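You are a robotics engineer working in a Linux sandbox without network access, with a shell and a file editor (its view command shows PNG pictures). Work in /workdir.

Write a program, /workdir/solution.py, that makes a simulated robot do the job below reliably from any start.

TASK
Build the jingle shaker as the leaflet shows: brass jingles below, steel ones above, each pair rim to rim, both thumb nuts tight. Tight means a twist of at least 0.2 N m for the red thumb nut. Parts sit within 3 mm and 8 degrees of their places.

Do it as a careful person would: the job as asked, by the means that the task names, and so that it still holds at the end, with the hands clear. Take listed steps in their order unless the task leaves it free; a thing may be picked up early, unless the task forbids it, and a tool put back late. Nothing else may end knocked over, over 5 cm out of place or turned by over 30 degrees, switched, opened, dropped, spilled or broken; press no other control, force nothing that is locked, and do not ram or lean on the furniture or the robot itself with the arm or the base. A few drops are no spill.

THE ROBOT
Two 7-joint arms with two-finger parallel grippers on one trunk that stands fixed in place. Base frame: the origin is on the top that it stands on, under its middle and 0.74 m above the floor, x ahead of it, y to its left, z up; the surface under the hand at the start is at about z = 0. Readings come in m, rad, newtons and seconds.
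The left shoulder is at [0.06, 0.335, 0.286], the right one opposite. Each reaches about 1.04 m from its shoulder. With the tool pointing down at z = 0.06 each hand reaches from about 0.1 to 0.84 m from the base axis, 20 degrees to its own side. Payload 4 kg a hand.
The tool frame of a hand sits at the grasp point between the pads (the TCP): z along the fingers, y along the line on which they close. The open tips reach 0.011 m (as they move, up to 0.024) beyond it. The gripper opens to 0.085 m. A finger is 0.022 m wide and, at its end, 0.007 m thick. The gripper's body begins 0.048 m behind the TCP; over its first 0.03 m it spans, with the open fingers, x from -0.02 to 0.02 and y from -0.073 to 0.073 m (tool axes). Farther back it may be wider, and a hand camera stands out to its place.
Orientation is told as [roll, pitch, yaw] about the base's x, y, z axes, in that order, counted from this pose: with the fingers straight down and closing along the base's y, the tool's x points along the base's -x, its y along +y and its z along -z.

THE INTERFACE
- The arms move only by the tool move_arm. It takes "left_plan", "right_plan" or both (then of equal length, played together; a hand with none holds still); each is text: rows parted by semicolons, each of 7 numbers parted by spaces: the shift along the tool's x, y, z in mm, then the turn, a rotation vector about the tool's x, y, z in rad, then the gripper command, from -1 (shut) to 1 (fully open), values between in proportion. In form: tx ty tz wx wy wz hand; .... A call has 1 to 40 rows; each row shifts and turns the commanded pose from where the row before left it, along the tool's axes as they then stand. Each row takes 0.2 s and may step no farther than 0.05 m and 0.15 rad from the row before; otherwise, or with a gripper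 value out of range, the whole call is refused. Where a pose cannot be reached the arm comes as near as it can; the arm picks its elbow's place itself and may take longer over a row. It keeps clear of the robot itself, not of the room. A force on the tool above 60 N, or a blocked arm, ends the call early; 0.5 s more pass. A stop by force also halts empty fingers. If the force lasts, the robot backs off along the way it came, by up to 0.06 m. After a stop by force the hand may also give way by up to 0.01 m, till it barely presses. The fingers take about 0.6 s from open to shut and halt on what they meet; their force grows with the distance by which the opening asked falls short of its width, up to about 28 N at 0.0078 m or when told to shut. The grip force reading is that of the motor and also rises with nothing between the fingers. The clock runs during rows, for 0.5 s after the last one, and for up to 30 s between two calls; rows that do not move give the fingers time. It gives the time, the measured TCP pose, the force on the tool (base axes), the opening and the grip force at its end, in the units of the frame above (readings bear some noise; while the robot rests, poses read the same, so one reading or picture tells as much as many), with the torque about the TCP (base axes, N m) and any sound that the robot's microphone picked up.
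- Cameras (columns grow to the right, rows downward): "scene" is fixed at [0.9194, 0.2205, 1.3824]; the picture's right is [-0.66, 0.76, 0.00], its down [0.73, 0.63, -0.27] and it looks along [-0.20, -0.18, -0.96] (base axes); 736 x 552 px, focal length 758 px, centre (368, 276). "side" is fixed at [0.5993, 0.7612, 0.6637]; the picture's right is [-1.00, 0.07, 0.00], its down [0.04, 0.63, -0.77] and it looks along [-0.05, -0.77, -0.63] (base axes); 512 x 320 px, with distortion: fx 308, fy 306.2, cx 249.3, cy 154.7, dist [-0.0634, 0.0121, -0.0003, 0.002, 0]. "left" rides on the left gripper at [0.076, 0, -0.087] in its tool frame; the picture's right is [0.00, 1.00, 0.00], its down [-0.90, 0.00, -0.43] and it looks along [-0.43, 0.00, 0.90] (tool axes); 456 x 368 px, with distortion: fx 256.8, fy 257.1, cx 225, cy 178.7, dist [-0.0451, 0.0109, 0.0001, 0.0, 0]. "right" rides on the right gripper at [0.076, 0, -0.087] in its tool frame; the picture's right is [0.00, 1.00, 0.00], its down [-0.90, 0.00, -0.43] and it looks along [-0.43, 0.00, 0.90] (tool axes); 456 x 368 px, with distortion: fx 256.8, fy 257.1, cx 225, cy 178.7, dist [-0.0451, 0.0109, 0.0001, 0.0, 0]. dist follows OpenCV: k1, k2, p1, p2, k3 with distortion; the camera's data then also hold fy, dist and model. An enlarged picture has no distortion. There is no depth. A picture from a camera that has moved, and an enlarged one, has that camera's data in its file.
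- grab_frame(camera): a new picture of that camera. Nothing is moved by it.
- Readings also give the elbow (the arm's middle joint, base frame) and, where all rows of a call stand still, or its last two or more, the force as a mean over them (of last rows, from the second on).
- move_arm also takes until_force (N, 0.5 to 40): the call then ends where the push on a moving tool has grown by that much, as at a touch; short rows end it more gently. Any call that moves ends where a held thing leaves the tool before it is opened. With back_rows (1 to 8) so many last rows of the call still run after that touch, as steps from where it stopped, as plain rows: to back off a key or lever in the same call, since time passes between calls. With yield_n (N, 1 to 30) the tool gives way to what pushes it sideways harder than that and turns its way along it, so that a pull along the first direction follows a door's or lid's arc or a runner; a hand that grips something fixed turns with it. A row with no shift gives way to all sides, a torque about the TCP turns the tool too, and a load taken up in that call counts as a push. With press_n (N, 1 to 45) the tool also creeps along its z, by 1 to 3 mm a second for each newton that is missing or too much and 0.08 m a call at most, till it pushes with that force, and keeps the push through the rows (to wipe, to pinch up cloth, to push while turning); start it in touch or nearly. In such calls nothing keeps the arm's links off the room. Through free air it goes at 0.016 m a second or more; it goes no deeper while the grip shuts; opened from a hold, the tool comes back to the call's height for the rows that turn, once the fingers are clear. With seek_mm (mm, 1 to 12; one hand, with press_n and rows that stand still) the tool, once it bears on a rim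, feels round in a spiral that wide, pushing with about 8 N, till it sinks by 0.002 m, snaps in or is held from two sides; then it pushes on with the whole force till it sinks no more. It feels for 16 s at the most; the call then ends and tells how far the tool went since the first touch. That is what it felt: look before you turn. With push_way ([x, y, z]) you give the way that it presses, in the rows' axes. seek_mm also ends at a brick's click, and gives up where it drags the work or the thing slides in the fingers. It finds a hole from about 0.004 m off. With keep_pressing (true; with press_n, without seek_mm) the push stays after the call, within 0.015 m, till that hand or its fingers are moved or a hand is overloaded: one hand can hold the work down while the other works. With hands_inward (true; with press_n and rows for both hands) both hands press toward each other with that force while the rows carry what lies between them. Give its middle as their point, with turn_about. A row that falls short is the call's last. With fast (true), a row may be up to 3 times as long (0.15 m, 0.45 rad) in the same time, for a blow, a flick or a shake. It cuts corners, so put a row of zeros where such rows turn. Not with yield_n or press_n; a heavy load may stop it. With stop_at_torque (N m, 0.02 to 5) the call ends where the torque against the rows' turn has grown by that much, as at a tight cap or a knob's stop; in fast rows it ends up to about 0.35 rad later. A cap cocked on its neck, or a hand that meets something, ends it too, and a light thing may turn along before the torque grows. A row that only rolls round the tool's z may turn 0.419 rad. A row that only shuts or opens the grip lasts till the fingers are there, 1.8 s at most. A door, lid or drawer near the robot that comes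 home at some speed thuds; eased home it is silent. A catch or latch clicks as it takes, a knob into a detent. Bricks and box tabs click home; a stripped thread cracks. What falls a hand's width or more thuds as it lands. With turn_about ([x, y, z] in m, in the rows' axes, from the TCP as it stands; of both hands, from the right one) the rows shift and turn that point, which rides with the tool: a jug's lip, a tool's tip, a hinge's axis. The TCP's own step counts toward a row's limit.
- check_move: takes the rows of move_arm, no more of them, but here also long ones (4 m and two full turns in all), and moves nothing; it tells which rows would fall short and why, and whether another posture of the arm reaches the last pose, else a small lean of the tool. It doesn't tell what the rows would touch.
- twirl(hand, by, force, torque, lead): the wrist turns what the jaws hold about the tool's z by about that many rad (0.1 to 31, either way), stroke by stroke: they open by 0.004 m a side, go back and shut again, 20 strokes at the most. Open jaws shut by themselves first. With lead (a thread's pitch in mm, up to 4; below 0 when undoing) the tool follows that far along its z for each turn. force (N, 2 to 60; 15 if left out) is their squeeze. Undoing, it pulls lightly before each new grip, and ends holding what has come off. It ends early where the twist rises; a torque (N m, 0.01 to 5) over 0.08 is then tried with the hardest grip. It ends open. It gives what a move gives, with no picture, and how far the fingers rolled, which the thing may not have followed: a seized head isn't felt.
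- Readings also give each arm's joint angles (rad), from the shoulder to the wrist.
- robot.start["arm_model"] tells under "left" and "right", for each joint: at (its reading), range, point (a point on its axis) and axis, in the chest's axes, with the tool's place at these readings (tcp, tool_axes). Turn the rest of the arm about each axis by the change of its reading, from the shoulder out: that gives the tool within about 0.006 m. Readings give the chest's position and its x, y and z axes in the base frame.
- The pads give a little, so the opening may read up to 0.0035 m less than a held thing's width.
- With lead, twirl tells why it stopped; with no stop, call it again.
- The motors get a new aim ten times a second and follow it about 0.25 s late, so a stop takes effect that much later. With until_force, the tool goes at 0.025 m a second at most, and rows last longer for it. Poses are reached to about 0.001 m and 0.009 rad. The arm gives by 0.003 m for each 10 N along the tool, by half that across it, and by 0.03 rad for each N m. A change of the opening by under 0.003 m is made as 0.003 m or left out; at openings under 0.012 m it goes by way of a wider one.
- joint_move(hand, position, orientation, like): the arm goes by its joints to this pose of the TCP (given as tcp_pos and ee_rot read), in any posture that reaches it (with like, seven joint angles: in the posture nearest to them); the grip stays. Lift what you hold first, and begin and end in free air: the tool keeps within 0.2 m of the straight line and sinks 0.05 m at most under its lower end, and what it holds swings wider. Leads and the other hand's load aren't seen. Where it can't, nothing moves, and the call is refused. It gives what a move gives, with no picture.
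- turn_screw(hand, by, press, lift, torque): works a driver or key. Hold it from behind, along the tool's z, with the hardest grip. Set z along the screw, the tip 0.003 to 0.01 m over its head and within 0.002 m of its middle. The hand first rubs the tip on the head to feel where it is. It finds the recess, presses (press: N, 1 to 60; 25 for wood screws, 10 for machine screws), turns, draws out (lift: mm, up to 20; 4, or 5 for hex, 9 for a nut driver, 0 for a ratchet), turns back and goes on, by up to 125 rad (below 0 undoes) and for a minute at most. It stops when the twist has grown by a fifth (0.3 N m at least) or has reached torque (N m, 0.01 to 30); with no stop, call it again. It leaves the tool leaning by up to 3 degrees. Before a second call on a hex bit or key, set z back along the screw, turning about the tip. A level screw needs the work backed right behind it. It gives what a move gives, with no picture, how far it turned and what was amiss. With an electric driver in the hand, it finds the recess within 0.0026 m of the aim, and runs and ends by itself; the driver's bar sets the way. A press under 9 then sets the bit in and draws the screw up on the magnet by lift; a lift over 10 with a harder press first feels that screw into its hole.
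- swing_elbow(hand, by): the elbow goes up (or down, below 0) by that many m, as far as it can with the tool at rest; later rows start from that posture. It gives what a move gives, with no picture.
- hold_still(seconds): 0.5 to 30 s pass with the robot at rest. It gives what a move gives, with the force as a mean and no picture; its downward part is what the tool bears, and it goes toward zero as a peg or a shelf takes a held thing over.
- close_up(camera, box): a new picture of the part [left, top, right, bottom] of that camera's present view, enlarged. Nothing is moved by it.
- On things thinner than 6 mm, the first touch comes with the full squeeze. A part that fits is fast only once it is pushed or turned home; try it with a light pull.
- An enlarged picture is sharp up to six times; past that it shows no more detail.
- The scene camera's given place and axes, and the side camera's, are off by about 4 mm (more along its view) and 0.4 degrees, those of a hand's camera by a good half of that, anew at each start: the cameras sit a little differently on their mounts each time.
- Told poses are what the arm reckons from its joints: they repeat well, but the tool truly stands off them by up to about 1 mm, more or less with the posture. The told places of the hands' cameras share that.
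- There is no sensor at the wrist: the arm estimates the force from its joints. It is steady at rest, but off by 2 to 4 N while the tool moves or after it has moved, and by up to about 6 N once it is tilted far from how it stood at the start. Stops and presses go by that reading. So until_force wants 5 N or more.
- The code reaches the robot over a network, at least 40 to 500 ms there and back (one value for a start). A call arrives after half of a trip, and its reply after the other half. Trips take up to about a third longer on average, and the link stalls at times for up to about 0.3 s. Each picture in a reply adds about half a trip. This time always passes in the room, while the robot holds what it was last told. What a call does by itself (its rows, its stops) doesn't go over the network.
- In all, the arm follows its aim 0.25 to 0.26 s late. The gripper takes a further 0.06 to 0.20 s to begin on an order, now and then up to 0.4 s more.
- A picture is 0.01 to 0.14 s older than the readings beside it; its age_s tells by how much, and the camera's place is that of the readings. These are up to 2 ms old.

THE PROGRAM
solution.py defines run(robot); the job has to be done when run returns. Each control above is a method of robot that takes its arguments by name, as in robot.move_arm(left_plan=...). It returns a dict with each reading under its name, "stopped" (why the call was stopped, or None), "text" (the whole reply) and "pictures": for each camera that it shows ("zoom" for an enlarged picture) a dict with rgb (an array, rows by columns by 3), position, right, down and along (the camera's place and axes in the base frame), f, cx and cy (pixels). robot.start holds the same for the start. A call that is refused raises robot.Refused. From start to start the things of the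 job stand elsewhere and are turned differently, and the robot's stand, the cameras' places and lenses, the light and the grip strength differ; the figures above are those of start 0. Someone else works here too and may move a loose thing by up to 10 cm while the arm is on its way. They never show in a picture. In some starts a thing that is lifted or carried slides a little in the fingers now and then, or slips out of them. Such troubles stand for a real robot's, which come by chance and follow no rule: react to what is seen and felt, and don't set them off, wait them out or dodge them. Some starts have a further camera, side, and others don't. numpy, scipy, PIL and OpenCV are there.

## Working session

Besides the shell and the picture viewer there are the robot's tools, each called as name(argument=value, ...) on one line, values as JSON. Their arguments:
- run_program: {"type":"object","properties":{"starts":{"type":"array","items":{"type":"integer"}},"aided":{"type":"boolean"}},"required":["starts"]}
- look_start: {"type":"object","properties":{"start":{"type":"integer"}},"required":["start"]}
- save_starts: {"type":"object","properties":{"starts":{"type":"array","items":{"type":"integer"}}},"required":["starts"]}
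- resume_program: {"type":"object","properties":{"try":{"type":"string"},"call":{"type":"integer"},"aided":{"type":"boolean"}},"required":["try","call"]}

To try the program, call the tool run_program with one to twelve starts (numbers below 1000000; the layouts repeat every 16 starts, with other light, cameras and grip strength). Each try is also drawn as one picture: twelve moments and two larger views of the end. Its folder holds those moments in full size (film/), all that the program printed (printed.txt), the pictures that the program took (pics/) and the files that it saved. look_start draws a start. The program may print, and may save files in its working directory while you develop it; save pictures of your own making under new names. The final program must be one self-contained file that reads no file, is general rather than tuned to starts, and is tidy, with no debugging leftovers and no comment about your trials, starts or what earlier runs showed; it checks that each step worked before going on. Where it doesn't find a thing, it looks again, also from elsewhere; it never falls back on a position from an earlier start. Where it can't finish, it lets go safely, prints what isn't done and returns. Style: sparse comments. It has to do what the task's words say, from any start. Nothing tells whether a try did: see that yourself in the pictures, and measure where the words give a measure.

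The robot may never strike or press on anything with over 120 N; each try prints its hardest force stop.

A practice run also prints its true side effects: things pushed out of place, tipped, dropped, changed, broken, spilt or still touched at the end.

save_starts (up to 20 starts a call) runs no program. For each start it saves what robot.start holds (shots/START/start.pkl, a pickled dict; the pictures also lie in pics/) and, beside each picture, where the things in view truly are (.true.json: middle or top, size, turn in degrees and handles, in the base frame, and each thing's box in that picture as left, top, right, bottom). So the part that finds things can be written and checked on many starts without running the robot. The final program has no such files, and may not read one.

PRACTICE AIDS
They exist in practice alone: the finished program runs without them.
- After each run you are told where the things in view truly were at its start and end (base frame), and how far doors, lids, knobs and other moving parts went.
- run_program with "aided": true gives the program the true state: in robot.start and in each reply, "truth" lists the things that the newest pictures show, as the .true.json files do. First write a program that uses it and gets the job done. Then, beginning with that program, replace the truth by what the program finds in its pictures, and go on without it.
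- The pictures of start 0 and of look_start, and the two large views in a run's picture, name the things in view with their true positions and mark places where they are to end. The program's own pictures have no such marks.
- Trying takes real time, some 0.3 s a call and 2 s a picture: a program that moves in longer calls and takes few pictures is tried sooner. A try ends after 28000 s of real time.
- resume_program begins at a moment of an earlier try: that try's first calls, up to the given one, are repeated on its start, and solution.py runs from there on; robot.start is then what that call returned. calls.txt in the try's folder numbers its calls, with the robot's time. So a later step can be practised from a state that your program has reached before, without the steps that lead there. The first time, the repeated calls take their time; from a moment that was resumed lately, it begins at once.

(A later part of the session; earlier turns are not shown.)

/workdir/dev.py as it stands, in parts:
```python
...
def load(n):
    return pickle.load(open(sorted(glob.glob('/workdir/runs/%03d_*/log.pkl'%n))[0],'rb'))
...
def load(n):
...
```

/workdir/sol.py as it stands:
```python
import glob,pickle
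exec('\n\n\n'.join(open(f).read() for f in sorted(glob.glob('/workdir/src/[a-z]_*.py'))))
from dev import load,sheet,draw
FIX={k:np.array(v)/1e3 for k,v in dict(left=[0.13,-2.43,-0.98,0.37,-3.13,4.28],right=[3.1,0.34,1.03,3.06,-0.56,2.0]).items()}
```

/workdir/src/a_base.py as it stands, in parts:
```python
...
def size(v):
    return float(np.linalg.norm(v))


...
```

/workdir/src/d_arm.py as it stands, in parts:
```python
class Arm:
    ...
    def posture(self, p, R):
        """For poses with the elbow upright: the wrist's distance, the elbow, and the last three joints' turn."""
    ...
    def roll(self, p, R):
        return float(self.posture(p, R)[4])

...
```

```bash
cd /workdir; python - <<'E'
from ov import *
class R: pass
for s in list(range(16))+[16,18,26,28,42,1002,50010]:
    r=R(); r.start=pickle.load(open('shots/%d/start.pkl'%s,'rb'))
    print(s,*['%s %s roll %.2f dev %.2f |'%(np.round(a.p,2),np.round(a.joints,1),a.roll(a.p,a.R),size(a.elbow-a.posture(a.p,a.R)[1])) for a in (Arm(r,'left'),Arm(r,'right'))])
E
python ov.py 13 "[2,3,11,12,31,74]" 3 1.4 raw
```

```text
0 [0.44 0.14 0.28] [ 0.   0.4 -0.6  1.6  0.2  1.3  2.5] roll -2.67 dev 0.07 | [ 0.44 -0.15  0.31] [-0.   0.3 -0.7  1.5  0.2  1.4  2.5] roll 2.68 dev 0.07 |
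1 [0.49 0.24 0.27] [-0.4  0.5 -0.9  1.5  0.4  1.3  2.6] roll -2.92 dev 0.11 | [ 0.48 -0.25  0.33] [-0.5  0.5 -1.2  1.4  0.5  1.5  2.5] roll 2.94 dev 0.14 |
2 [0.43 0.15 0.37] [ 0.   0.3 -0.5  1.4  0.1  1.5  2.6] roll -2.69 dev 0.05 | [ 0.43 -0.16  0.32] [-0.1  0.3 -0.7  1.5  0.2  1.4  2.5] roll 2.70 dev 0.06 |
3 [0.44 0.14 0.27] [ 0.   0.4 -0.6  1.6  0.2  1.2  2.4] roll -2.66 dev 0.07 | [ 0.47 -0.28  0.26] [-0.7  0.7 -1.4  1.7  0.7  1.4  2.3] roll 3.00 dev 0.22 |
4 [0.45 0.1  0.32] [ 0.2  0.4 -0.4  1.4  0.2  1.4  2.5] roll -2.61 dev 0.05 | [ 0.48 -0.26  0.32] [-0.6  0.6 -1.3  1.5  0.5  1.5  2.5] roll 2.97 dev 0.17 |
5 [0.44 0.13 0.32] [ 0.   0.4 -0.7  1.4  0.2  1.4  2.4] roll -2.64 dev 0.07 | [ 0.49 -0.24  0.24] [-0.3  0.5 -0.8  1.6  0.4  1.2  2.6] roll 2.92 dev 0.11 |
6 [0.51 0.17 0.24] [-0.2  0.6 -0.8  1.5  0.4  1.3  2.4] roll -2.80 dev 0.12 | [ 0.37 -0.27  0.34] [ 2.1 -0.5  1.3  1.8  0.5  1.6  2.3] roll 2.93 dev 0.21 |
7 [0.43 0.15 0.32] [ 0.   0.3 -0.5  1.5  0.2  1.4  2.5] roll -2.69 dev 0.05 | [ 0.48 -0.25  0.28] [-0.5  0.6 -1.2  1.5  0.6  1.4  2.4] roll 2.94 dev 0.16 |
8 [0.43 0.17 0.28] [-0.   0.3 -0.6  1.6  0.2  1.2  2.5] roll -2.71 dev 0.06 | [ 0.43 -0.17  0.3 ] [-0.2  0.3 -0.8  1.6  0.2  1.3  2.5] roll 2.72 dev 0.07 |
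9 [0.5  0.22 0.26] [-0.4  0.6 -1.   1.5  0.5  1.3  2.4] roll -2.89 dev 0.14 | [ 0.43 -0.15  0.33] [-0.   0.3 -0.7  1.5  0.2  1.4  2.5] roll 2.68 dev 0.07 |
10 [0.41 0.21 0.28] [-0.1  0.2 -0.5  1.7  0.1  1.2  2.7] roll -2.81 dev 0.04 | [ 0.44 -0.15  0.29] [-0.   0.4 -0.7  1.6  0.2  1.3  2.5] roll 2.67 dev 0.07 |
11 [0.42 0.18 0.31] [-0.2  0.3 -0.8  1.6  0.2  1.4  2.5] roll -2.73 dev 0.07 | [ 0.51 -0.3   0.28] [-0.6  0.6 -1.1  1.5  0.5  1.4  2.6] roll 3.07 dev 0.15 |
12 [0.45 0.08 0.3 ] [ 0.3  0.4 -0.4  1.4  0.1  1.4  2.5] roll -2.57 dev 0.04 | [ 0.47 -0.27  0.33] [-0.6  0.5 -1.3  1.4  0.5  1.5  2.5] roll 2.98 dev 0.16 |
13 [0.44 0.14 0.32] [-0.   0.3 -0.7  1.5  0.2  1.4  2.5] roll -2.66 dev 0.07 | [ 0.49 -0.24  0.31] [-0.5  0.5 -1.1  1.5  0.5  1.4  2.5] roll 2.93 dev 0.15 |
14 [0.43 0.15 0.35] [ 0.   0.3 -0.6  1.4  0.2  1.5  2.5] roll -2.68 dev 0.05 | [ 0.44 -0.13  0.3 ] [-0.   0.4 -0.7  1.5  0.3  1.4  2.4] roll 2.65 dev 0.08 |
15 [0.45 0.11 0.25] [ 0.1  0.4 -0.6  1.6  0.3  1.2  2.4] roll -2.62 dev 0.07 | [ 0.47 -0.28  0.3 ] [-0.7  0.6 -1.4  1.5  0.6  1.5  2.4] roll 3.00 dev 0.20 |
16 [0.48 0.25 0.25] [-0.4  0.5 -0.9  1.6  0.4  1.2  2.6] roll -2.93 dev 0.11 | [ 0.48 -0.25  0.31] [-0.5  0.5 -1.2  1.5  0.5  1.4  2.5] roll 2.94 dev 0.15 |
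18 [0.41 0.2  0.38] [-0.3  0.2 -0.8  1.5  0.2  1.5  2.6] roll -2.77 dev 0.05 | [ 0.4  -0.23  0.38] [-0.8  0.3 -1.4  1.5  0.3  1.6  2.5] roll 2.85 dev 0.12 |
26 [0.51 0.32 0.3 ] [-0.7  0.7 -1.3  1.4  0.7  1.6  2.5] roll -3.11 dev 0.20 | [ 0.43 -0.63  0.34] [-0.4  0.4  0.4  1.3 -0.2  1.5 -2.3] roll -2.48 dev 0.04 |
28 [0.43 0.16 0.32] [-0.1  0.3 -0.7  1.5  0.2  1.4  2.5] roll -2.70 dev 0.06 | [ 0.41 -0.2   0.34] [-0.4  0.3 -1.1  1.6  0.3  1.4  2.5] roll 2.78 dev 0.09 |
42 [0.42 0.18 0.33] [-0.2  0.3 -0.7  1.5  0.2  1.4  2.6] roll -2.73 dev 0.06 | [ 0.43 -0.17  0.26] [-0.2  0.4 -0.8  1.7  0.3  1.2  2.4] roll 2.72 dev 0.09 |
1002 [0.41 0.22 0.3 ] [-0.3  0.2 -0.8  1.7  0.2  1.3  2.6] roll -2.81 dev 0.06 | [ 0.43 -0.16  0.26] [-0.1  0.4 -0.7  1.7  0.2  1.2  2.5] roll 2.70 dev 0.07 |
50010 [0.5  0.22 0.25] [-0.3  0.6 -1.   1.5  0.5  1.3  2.5] roll -2.89 dev 0.13 | [ 0.44 -0.12  0.3 ] [ 0.1  0.4 -0.6  1.5  0.2  1.4  2.4] roll 2.64 dev 0.07 |
```

View /tmp/a.png

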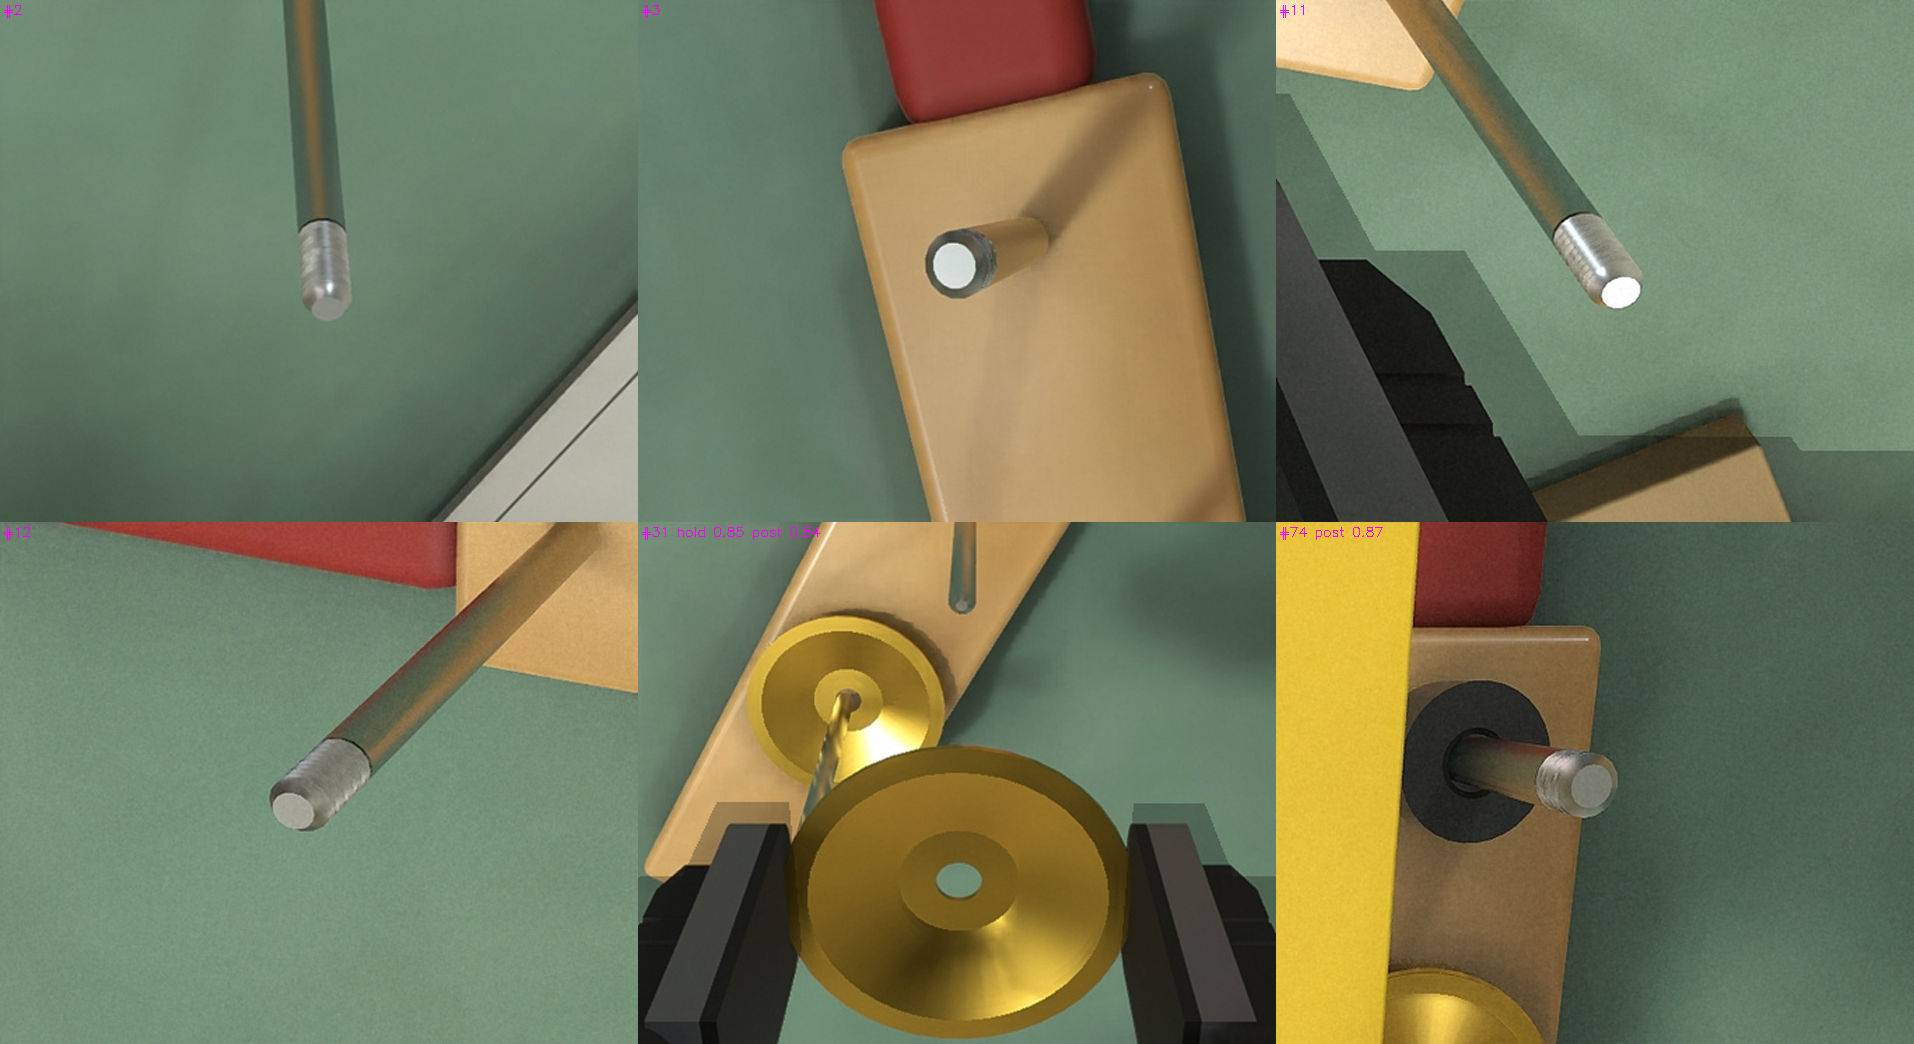

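```bash
cd /workdir && ls && wc -l src/*.py && cat src/a_base.py src/d_arm.py
```

```text
build.py
c1.py
c2.py
dev.py
dry.py
ed.py
layouts.pkl
lib0.py
mont.py
ov.py
pics
resume.py
runs
s.py
shots
sol.py
solution.py
src
start0
t1.py
t2.py
t3.py
t4.py
vis.py
   81 src/a_base.py
  156 src/b_view.py
  202 src/c_shapes.py
  154 src/d_arm.py
   76 src/e_locate.py
  125 src/f_survey.py
  106 src/g_plan.py
  196 src/h_bench.py
  405 src/i_job.py
   28 src/z_log.py
 1529 total
"""Builds the jingle shaker: finds each part by camera, threads it on its post and tightens the nuts."""

import contextlib
import copy
import functools
import itertools
from dataclasses import dataclass

import cv2
import numpy as np
from scipy import ndimage
from scipy.spatial.distance import cdist
from scipy.spatial.transform import Rotation

EYE3 = np.eye(3)
X, Y, UP = EYE3
FLAT = np.array([1.0, 1.0, 0.0])
DOWN = np.diag([-1.0, 1.0, -1.0])


class Setback(Exception):
    """A step did not work and may be tried again."""


def unit(v):
    v = np.asarray(v, float)
    return v / (np.linalg.norm(v, axis=-1, keepdims=True) + 1e-12)


def size(v):
    return float(np.linalg.norm(v))


def dot(a, b):
    return (a * b).sum(-1)


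def over(value, limit, scale):
    """A penalty that grows as a value passes its limit."""
    return (np.maximum(value - limit, 0) / scale) ** 2


def turn(v):
    return Rotation.from_rotvec(v).as_matrix()


def rotvec(R):
    return Rotation.from_matrix(R).as_rotvec()


def swing(a, b):
    """The shortest rotation vector that takes direction a to b."""
    axis = np.cross(a, b)
    return unit(axis) * np.arctan2(size(axis), a @ b)


def heading(a):
    return np.array([np.cos(a), np.sin(a), 0.0])


def bearing(v):
    return float(np.arctan2(v[1], v[0]))


def wrap(a):
    return (a + np.pi) % (2 * np.pi) - np.pi


def tool(yaw, pitch=0.0):
    """A hand's axes; a positive pitch raises its camera."""
    return turn(UP * yaw) @ turn(Y * pitch) @ DOWN


def yaw_and_lean(R):
    lean = swing(-UP, R[:, 2])
    return bearing(-turn(-lean) @ R[:, 0]), lean


def tip_reach(width):
    """How far the fingertips stand beyond the TCP."""
    return float(np.sqrt(0.0572 ** 2 - (width / 2 - 0.0053) ** 2) - 0.033)
class Arm:
    UPPER, FORE, WRIST = 0.4208, 0.3143, 0.3095

    def __init__(self, robot, name):
        self.robot, self.name = robot, name
        self.side = 1.0 if name == "left" else -1.0
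        self.shoulder = np.array([0.06, 0.335 * self.side, 0.286])
        self.mount, self.lens, self.held, self.hazards = np.zeros(6), None, None, np.zeros((0, 3))
        self.read(robot.start)
        self.opening = self.width
        self.rebase()

    def read(self, reply):
        self.p = np.array(reply[self.name + "_tcp_pos"], float)
        self.R = Rotation.from_euler("xyz", reply[self.name + "_ee_rot"]).as_matrix() @ DOWN
        self.force = np.array(reply[self.name + "_contact_force"], float)
        self.torque = np.array(reply[self.name + "_wrist_torque"], float)
        self.joints = np.array(reply[self.name + "_joint angles"], float)
        self.elbow = np.array(reply[self.name + "_elbow"], float)
        self.width = float(reply[self.name + "_width"])
        self.squeeze = float(reply[self.name + "_grip_force"])
        self.stopped = reply.get("stopped")

    def rebase(self):
        """The robot's commanded pose is never told, so it is tracked here from the last known one."""
        self.aim_p, self.aim_R, self.samples = self.p.copy(), self.R.copy(), 1

    def posture(self, p, R):
        """For poses with the elbow upright: the wrist's distance, the elbow, and the last three joints' turn."""
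        reach = p - self.WRIST * R[..., 2] - self.shoulder
        d = np.linalg.norm(reach, axis=-1, keepdims=True)
        hinge = unit(np.cross(UP, reach))
        along = (self.UPPER ** 2 - self.FORE ** 2 + d * d) / (2 * d)
        elbow = (along * reach + np.sqrt(np.maximum(self.UPPER ** 2 - along ** 2, 0)) * np.cross(reach, hinge)) / d
        forearm = unit(reach - elbow)
        axis = np.cross(forearm, R[..., 2])
        twist = np.arctan2(dot(forearm, np.cross(hinge, axis)), dot(hinge, axis))
        bend = np.arccos(np.clip(dot(forearm, R[..., 2]), -1, 1))
        roll = np.arctan2(dot(R[..., 2], np.cross(axis, R[..., 1])), -dot(axis, R[..., 1]))
        return d[..., 0], self.shoulder + elbow, twist, bend, roll

    def roll(self, p, R):
        return float(self.posture(p, R)[4])

    def strain(self, p, R):
        """How awkward poses are for the arm, and how near they bring its links to a hazard."""
        d, elbow, twist, bend, roll = self.posture(p, R)
        t = np.linspace(0, 1, 12).reshape(-1, *[1] * elbow.ndim)
        links = np.concatenate([elbow + t * (end - elbow) for end in (self.shoulder, p - self.WRIST * R[..., 2])])
        gap = cdist(links.reshape(-1, 3), self.hazards).min(1, initial=1.0).reshape(links.shape[:-1]).min(0) - 0.048
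        return (over(-gap, -0.04, 0.01) + over(-gap, -0.015, 0.001) + over(d, 0.67, 0.03) + over(d, 0.715, 0.003)
                + over(-d, -0.36, 0.06) + over(-d, -0.27, 0.005)
                + over(np.abs(roll), 1.2, 0.6) + over(np.abs(roll), 2.1, 0.1) + over(np.abs(twist), 1.3, 0.25)
                + over(bend, 1.85, 0.05) + over(-bend, -0.4, 0.1))

    def spheres(self, p=None, R=None):
        """Spheres round the arm as it stands, or as it would stand at a pose."""
        p, R, elbow = (self.p, self.R, self.elbow) if p is None else (p, R, self.posture(p, R)[1])
        joints = [self.shoulder * FLAT, self.shoulder, elbow, p - self.WRIST * R[:, 2], p - 0.03 * R[:, 2]]
        links = np.vstack([line(a, b, 10)[0] for a, b in zip(joints, joints[1:])])
        camera = p + np.array([[0.08, 0, -0.105], [0.05, 0, -0.165]]) @ R.T
        return np.vstack([balls(links, 0.055), balls(camera, 0.045)])

    def outline(self):
        """Clouds of points whose hulls cover the arm, for the picture of another camera."""
        cube = lattice(-np.ones(3), np.ones(3))
        return self.fingers(0.008, None) + [ball[:3] + 0.9 * ball[3] * cube for ball in self.spheres()[:36]]

    def fingers(self, margin=0.0004, boxes=9):
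        return [self.p + lattice(lo - margin, hi + margin, (3, 3, 3)) @ self.R.T
                for lo, hi in hand_boxes(self.width)[:boxes]]

    def photo(self, point=None, radius=0.0):
        """A picture from the hand, enlarged to a radius round a point if one is given."""
        if point is None or self.lens is None:
            reply = self.robot.grab_frame(camera=self.name)
            view = View(reply["pictures"][self.name], self.mount)
            self.lens = view, self.p.copy(), self.R.copy()
        if point is not None:
            lens, p, R = self.lens
            lens.remount(self.mount)
            there, full = p + R @ ((point - self.p) @ self.R), np.array([lens.w, lens.h])
            half = full / 2 * np.clip(2 * radius * lens.scale(there) / lens.h, 1 / 6, 1)
            middle = np.clip(lens.px(there), half, full - half)
            box = [int(round(v)) for v in np.r_[middle - half, middle + half]]
            view = View(self.robot.close_up(camera=self.name, box=box)["pictures"]["zoom"], self.mount)
        LOG.view(self, view)  # dev
        return view.without(self.fingers())

    def path(self, start, end, step, angle=0.14):
        """Poses from start to end, rolling the way that keeps the last joint off its ends."""
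        (p0, R0), (p1, R1) = start, end
        (yaw0, lean0), (yaw1, lean1) = yaw_and_lean(R0), yaw_and_lean(R1)
        roll0, joint = self.roll(p0, R0), -self.side * self.joints[6]
        if size(p0 - self.aim_p) < 1e-9 and abs(roll0) > 2.0:
            roll0 = joint + wrap(roll0 - joint)
        sweep = wrap(yaw1 - yaw0)
        if size(p1 - p0) > 0.02 or abs(sweep) > 0.3:
            sweep += 2 * np.pi * round((self.roll(p1, R1) - roll0 - sweep) / (2 * np.pi))
        n = int(max(1, np.ceil(size(p1 - p0) / step), np.ceil((abs(sweep) + size(lean1 - lean0)) / angle)))
        return [(p0 + t * (p1 - p0), turn(lean0 + t * (lean1 - lean0)) @ tool(yaw0 + t * sweep))
                for t in np.arange(1, n + 1) / n]

    def rows(self, poses):
        p0, R0, out = self.aim_p, self.aim_R, []
        grip = np.clip(self.opening / 0.0425 - 1, -1, 1)
        for p, R in poses:
            out.append("%.3f %.3f %.3f %.6f %.6f %.6f %.4f" % (*(1000 * R0.T @ (p - p0)), *rotvec(R0.T @ R), grip))
            p0, R0 = p, R
        return {self.name + "_plan": ";".join(out)}

    def can_reach(self, *stops):
        poses = [(self.aim_p, self.aim_R)]
        for stop in stops:
            poses += self.path(poses[-1], stop, 0.15, 0.6)
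        try:
            return "every row is in reach" in self.robot.check_move(**self.rows(poses[1:]))["text"]
        except self.robot.Refused:
            return False

    def play(self, poses, touch=False, **options):
        """Runs the poses as rows; without `touch`, anything that stops the arm is a setback."""
        for k in range(0, len(poses), 40):
            reply = self.robot.move_arm(**self.rows(poses[k:k + 40]), **options)
            self.read(reply)
            self.aim_p, self.aim_R = poses[k:k + 40][-1]
            miss, twist = self.p - self.aim_p, rotvec(self.R @ self.aim_R.T)
            astray = size(miss) > (0.015 if touch else 0.006) or size(twist) > 0.05
            LOG.move(self, reply, miss, twist)  # dev
            if self.stopped or astray or "commanded pose" in reply["text"] or "out of reach" in reply["text"]:
                self.rebase()
                if touch and self.stopped and "left the tool" not in self.stopped:
                    return
                raise Setback(self.stopped or "the %s arm did not get where it was sent" % self.name)
            if self.held and self.width < grip_width(self.held) - 0.005:
                raise Setback("the %s slipped out" % self.held.kind)
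            if not touch:
                self.samples += 1
                self.aim_p = self.aim_p + max(0.25, 1 / self.samples) * miss
                self.aim_R = turn(max(0.15, 1 / self.samples) * twist) @ self.aim_R

    def go(self, p, R=None, step=0.04, rest=0, **options):
        end = np.array(p, float), self.aim_R if R is None else R
        self.play(self.path((self.aim_p, self.aim_R), end, step) + [end] * rest, **options)

    def settle(self, p, R, step=0.02, within=0.0004, angle=0.02):
        for _ in range(5):
            self.go(p, R, step, rest=1)
            if size((self.p - p) * [1, 1, 0.4]) < within and size(rotvec(self.R @ R.T)) < angle:
                return

    def jaws(self, opening):
        self.opening = opening
        self.play([(self.aim_p, self.aim_R)] * 3, touch=True)
```

```bash
cd /workdir && cat src/h_bench.py
```

```text
LAYERS = [("brass", "cup", PINS, 0.0234), ("brass", "dome", PINS, 0.024), ("black", "spacer", BOLTS, 0.044),
          ("yellow", "rail", (0.0,), 0.054), ("steel", "cup", PINS, 0.0594), ("steel", "dome", PINS, 0.06),
          ("black", "spacer", BOLTS, 0.08), ("green", "rail", (0.0,), 0.09), ("red", "nut", BOLTS, 0.1118)]
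SEATS = [Body(kind, s * X + z * UP, EYE3, colour) for colour, kind, posts, z in LAYERS for s in posts]
NUT_HOME, TORQUE = 0.105, 0.4


class Bench:
    """What is known of the table, and how to look at it and move over it."""

    def __init__(self, robot):
        self.robot = robot
        self.arms = [Arm(robot, "left"), Arm(robot, "right")]
        self.frame, self.stack, self.loose, self.unsure = None, [], [], None
        self.leaflet, self.rests = np.zeros((0, 3)), np.zeros((0, 4))
        self.table = np.zeros(GRID.shape[:2], bool)
        self.bare = self.table.copy()
        self.scene_mount = np.zeros(6)

    def other(self, arm):
        return self.arms[arm is self.arms[0]]

    def obstacles(self, arm, but=None, neighbour=True):
        things = [balls(self.leaflet, 0.02), balls(line(0 * UP, 0.7 * UP, 12)[0], 0.06), self.rests]
        things += [balls(line(each.shoulder * FLAT, each.shoulder, 8)[0], 0.055) for each in self.arms]
        things += [part.spheres() + [0, 0, 0, 0.003] for part in self.loose if part is not but and part.score > 0.55]
        things += [self.frame.spheres()] if self.frame else []
        things += [self.other(arm).spheres() + [0, 0, 0, 0.02]] if neighbour else []
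        return np.vstack(things)

    def travel(self, arm, p, R, but=None):
        """Up to a safe height, across, and down to a pose; higher where something is in the way."""
        boxes, obstacles = envelope(arm.width, arm.held), self.obstacles(arm, but)
        start, routes = (arm.aim_p, arm.aim_R), []
        for lift in (0.0, 0.05, 0.1, 0.15, 0.2, 0.25):
            ends = []
            for q, S in (start, (p, R)):
                heights = np.linspace(max(q[2], SAFE + lowest(S, boxes)), max(q[2], SAFE + lowest(S, boxes) + lift), 9)
                ends.append(max(((np.r_[q[:2], z], S) for z in heights),
                                key=lambda pose: pose[0][2] - 10 * max(arm.posture(*pose)[0] - 0.71, 0)))
            way = arm.path(*ends, 0.03 if arm.held else 0.045)
            q, S = (np.array(each) for each in zip(*way))
            cost = 4 * lift + (0.1 * arm.strain(q, S) + crowding(q, S, boxes, obstacles, 0.008)).max()
            routes.append((cost, ends, way))
            if cost < 4 * lift + 0.3:
                break
        cost, ends, way = min(routes, key=lambda route: route[0])
        LOG.say("  travel", arm.name, p, "cost %.1f" % cost, len(routes))  # dev
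        rise = arm.path(start, ends[0], 0.02) if size(ends[0][0] - start[0]) > 0.001 else []
        arm.play(rise + way + arm.path(ends[1], (p, R), 0.025))

    def rest_pose(self, arm, aside=False):
        p = np.array([0.2, 0.6 * arm.side, 0.4] if aside else [0.33, 0.39 * arm.side, 0.36])
        return p, tool(bearing(p - arm.shoulder) + np.pi)

    def park(self, arm, aside=False):
        p, R = self.rest_pose(arm, aside)
        if size(arm.p - p) > 0.02:
            self.travel(arm, p, R)

    def clash(self, arm, p, R):
        """A penalty for a pose that comes near the other arm at rest."""
        return over(-gap_between(arm.spheres(p, R), self.other(arm).spheres(*self.rest_pose(self.other(arm)))), -0.06, 0.06)

    def make_room(self, arm, p, R):
        self.park(self.other(arm), arm.name == "right" and self.clash(arm, p, R) > 0)

    def wake(self):
        """Brings both arms from wherever they start to their resting posture."""
        for arm in self.arms:
            arm.opening = 0.06
            arm.go(np.r_[arm.p[:2], max(arm.p[2], 0.36)])
        for arm in self.arms:
            if abs(arm.joints[2]) > 1.2:
                like = [-0.2, -0.1, 0.0, 1.8, 0.0, 1.5, 0.2]
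                try:
                    arm.read(self.robot.joint_move(hand=arm.name, position=[0.33, 0.39 * arm.side, 0.38],
                                                   orientation=[0.0, 0.0, 3.1], like=like))
                    arm.rebase()
                except self.robot.Refused as refusal:
                    LOG.say("joint_move refused", refusal)  # dev
                    pass
            self.park(arm)

    def scene_view(self):
        view = View(self.robot.grab_frame(camera="scene")["pictures"]["scene"], self.scene_mount)
        LOG.view(None, view)  # dev
        return view.without([cloud for arm in self.arms for cloud in arm.outline()])

    def sweep(self):
        """Pictures from the hands, high over the table."""
        views = []
        for arm in self.arms:
            for x, y, pitch in ((0.33, 0.39, 0.15), (0.5, 0.3, 0.45), (0.5, 0.05, 0.3), (0.3, 0.12, 0.2)):
                p = np.array([x, y * arm.side, 0.34])
                self.travel(arm, p, tool(bearing(p - arm.shoulder) + np.pi, pitch))
                held = [arm.held.carried(arm.p, arm.R).hull(0.003)] if arm.held else []
                views.append(arm.photo().without(held + self.other(arm).outline()))
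            self.park(arm)
        return views

    def survey(self, thorough=False):
        """Finds roughly where everything is, from the scene camera and if need be from the hands."""
        for arm in self.arms:
            self.park(arm)
        charts = [Chart(view) for view in [self.scene_view()] + (self.sweep() if thorough else [])]
        for chart in charts:
            self.table |= ndimage.binary_dilation(chart.table(), iterations=4)
        self.bare = charts[0].maps["table"] * charts[0].seen > 0.5
        frame = next((f for f in (chart.frame(self.table) for chart in charts) if f.score > 0.72), None)
        leaflet = frame and next((card for score, card in (chart.leaflet(frame.p) for chart in charts) if score > 0.6), None)
        LOG.say("survey", thorough, frame and (frame.score, frame.p, bearing(frame.R[:, 0])), leaflet is not None)  # dev
        if not thorough and (frame is None or leaflet is None and not len(self.leaflet)):
            return self.survey(True)
        if frame is None:
            raise Setback("the frame is not to be seen")
        if leaflet is not None:
            self.leaflet = leaflet
            for arm in self.arms:
                arm.hazards = leaflet[leaflet[:, 2] > 0.1]
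        if not self.frame or size(frame.world(0.2 * X) - self.frame.world(0.2 * X)) + size(frame.p - self.frame.p) > 0.025:
            frame.stack, self.frame = self.stack, frame
        self.list_parts(charts)

    def list_parts(self, charts):
        found, mast = [], lattice([-0.07, -0.07, 0.0], [0.07, 0.07, 0.7])
        handle = self.frame.world(lattice([0.12, -0.017, 0.0], [0.22, 0.017, BAR_TOP]))
        placed = [seat.carried(self.frame.p, self.frame.R) for seat in self.stack]
        likes = {"brass": ("yellow",), "black": ("steel", "yellow", "green")}
        for colour in ("yellow", "green", "brass", "steel", "black", "red"):
            if sum(seat.colour == colour for seat in self.stack) == sum(seat.colour == colour for seat in SEATS):
                continue
            clouds = [mast] + [part.hull(0.003) for part in placed + found if part.colour in (colour, *likes.get(colour, ()))]
            clouds += [self.leaflet] + ([handle] if colour == "red" else [self.frame.hull()] if colour == "black" else [])
            for chart in charts:
                find = chart.rails if COLOUR_KINDS[colour] == ("rail",) else chart.discs
                for part in find(colour, self.table, clouds):
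                    twin = [old for old in found if old.colour == colour and size(old.middle - part.middle) < 0.018]
                    found += [] if twin else [part]
        for k, part in enumerate(found):
            for old in self.loose:
                if old.checked and old.colour == part.colour and size((old.middle - part.middle) * FLAT) < 0.008:
                    found[k] = old
        self.loose = found
        if not len(self.rests):
            rests = [part.world(lattice([-0.082, -0.024, -0.01], [0.082, 0.024, -0.01], (2, 7, 1)))
                     for part in found if part.kind == "rail"]
            self.rests = balls(np.vstack(rests + [np.zeros((0, 3))]) * FLAT + 0.012 * UP, 0.009)
        LOG.say("loose", *["%s %.2f (%.3f %.3f);" % (b.colour, b.score, *b.middle[:2]) for b in found])  # dev

    def look(self, arm, target, distance, roll=None):
        cost, p, R = vantage(arm, target, distance, self.obstacles(arm, neighbour=False), roll)
        if cost > 3 * HOPELESS:
            raise Setback("there is no place to look from")
        self.make_room(arm, p, R)
        self.travel(arm, p, R)
        arm.go(p, R, rest=1)

    def sight_frame(self, view):
        """The frame in a wide view, near where it was thought to be."""
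        frame = refine([view], self.frame, **ON_TABLE, widths=(4.0, 3.0, 2.0, 1.5))
        if frame.score < 0.6:
            turned = (self.frame.placed(R=turn(UP * a) @ self.frame.R) for a in np.arange(-8, 9) * 0.012)
            frame = best([frame, refine([view], best(match(view, body, 0.025) for body in turned), **ON_TABLE)])
        LOG.fit("sight_frame", frame, view, self.frame)  # dev
        if frame.score < 0.45:
            raise Setback("the frame is not where it was")
        return frame

    def calibrate(self, arm):
        """Fits the camera's mounting and the frame's pose to views from three sides."""
        wide, close = [], []
        for roll in (-1.4, 0.0, 1.4):
            self.look(arm, self.frame.world(0.05 * UP), 0.26, roll)
            wide.append(arm.photo(self.frame.world(0.05 * UP), 0.15))
            self.frame = self.sight_frame(wide[-1])
            close += [arm.photo(self.frame.world(s * X + 0.095 * UP), 0.025) for s in BOLTS]
        frame = refine(wide, self.frame, **ON_TABLE, widths=(14.0, 9.0, 5.0, 3.0, 2.0), remount=True)
        for view in close:
            view.remount(wide[0].mount)
        frame = refine(wide + close, frame, **ON_TABLE, widths=(6.0, 4.0, 3.0, 2.0, 1.5), remount=True)
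        worst = min(refine([view], frame, 1e-6, 1e-6, widths=(1.5,)).score for view in wide)
        LOG.say("calibrate", arm.name, wide[0].mount * 1000, frame.p, bearing(frame.R[:, 0]), frame.score, worst)  # dev
        if worst < 0.45:
            raise Setback("the views of the frame do not agree")
        arm.mount, self.frame = wide[0].mount, frame

    def align_scene(self):
        for arm in self.arms:
            self.park(arm)
        view = self.scene_view()
        fit = refine([view], self.frame, 1e-6, 1e-6, widths=(9.0, 6.0, 4.0, 2.0), remount=True)
        LOG.say("scene mount", view.mount * 1000, fit.score)  # dev
        if fit.score > 0.35:
            self.scene_mount = view.mount
        self.list_parts([Chart(view)])
```

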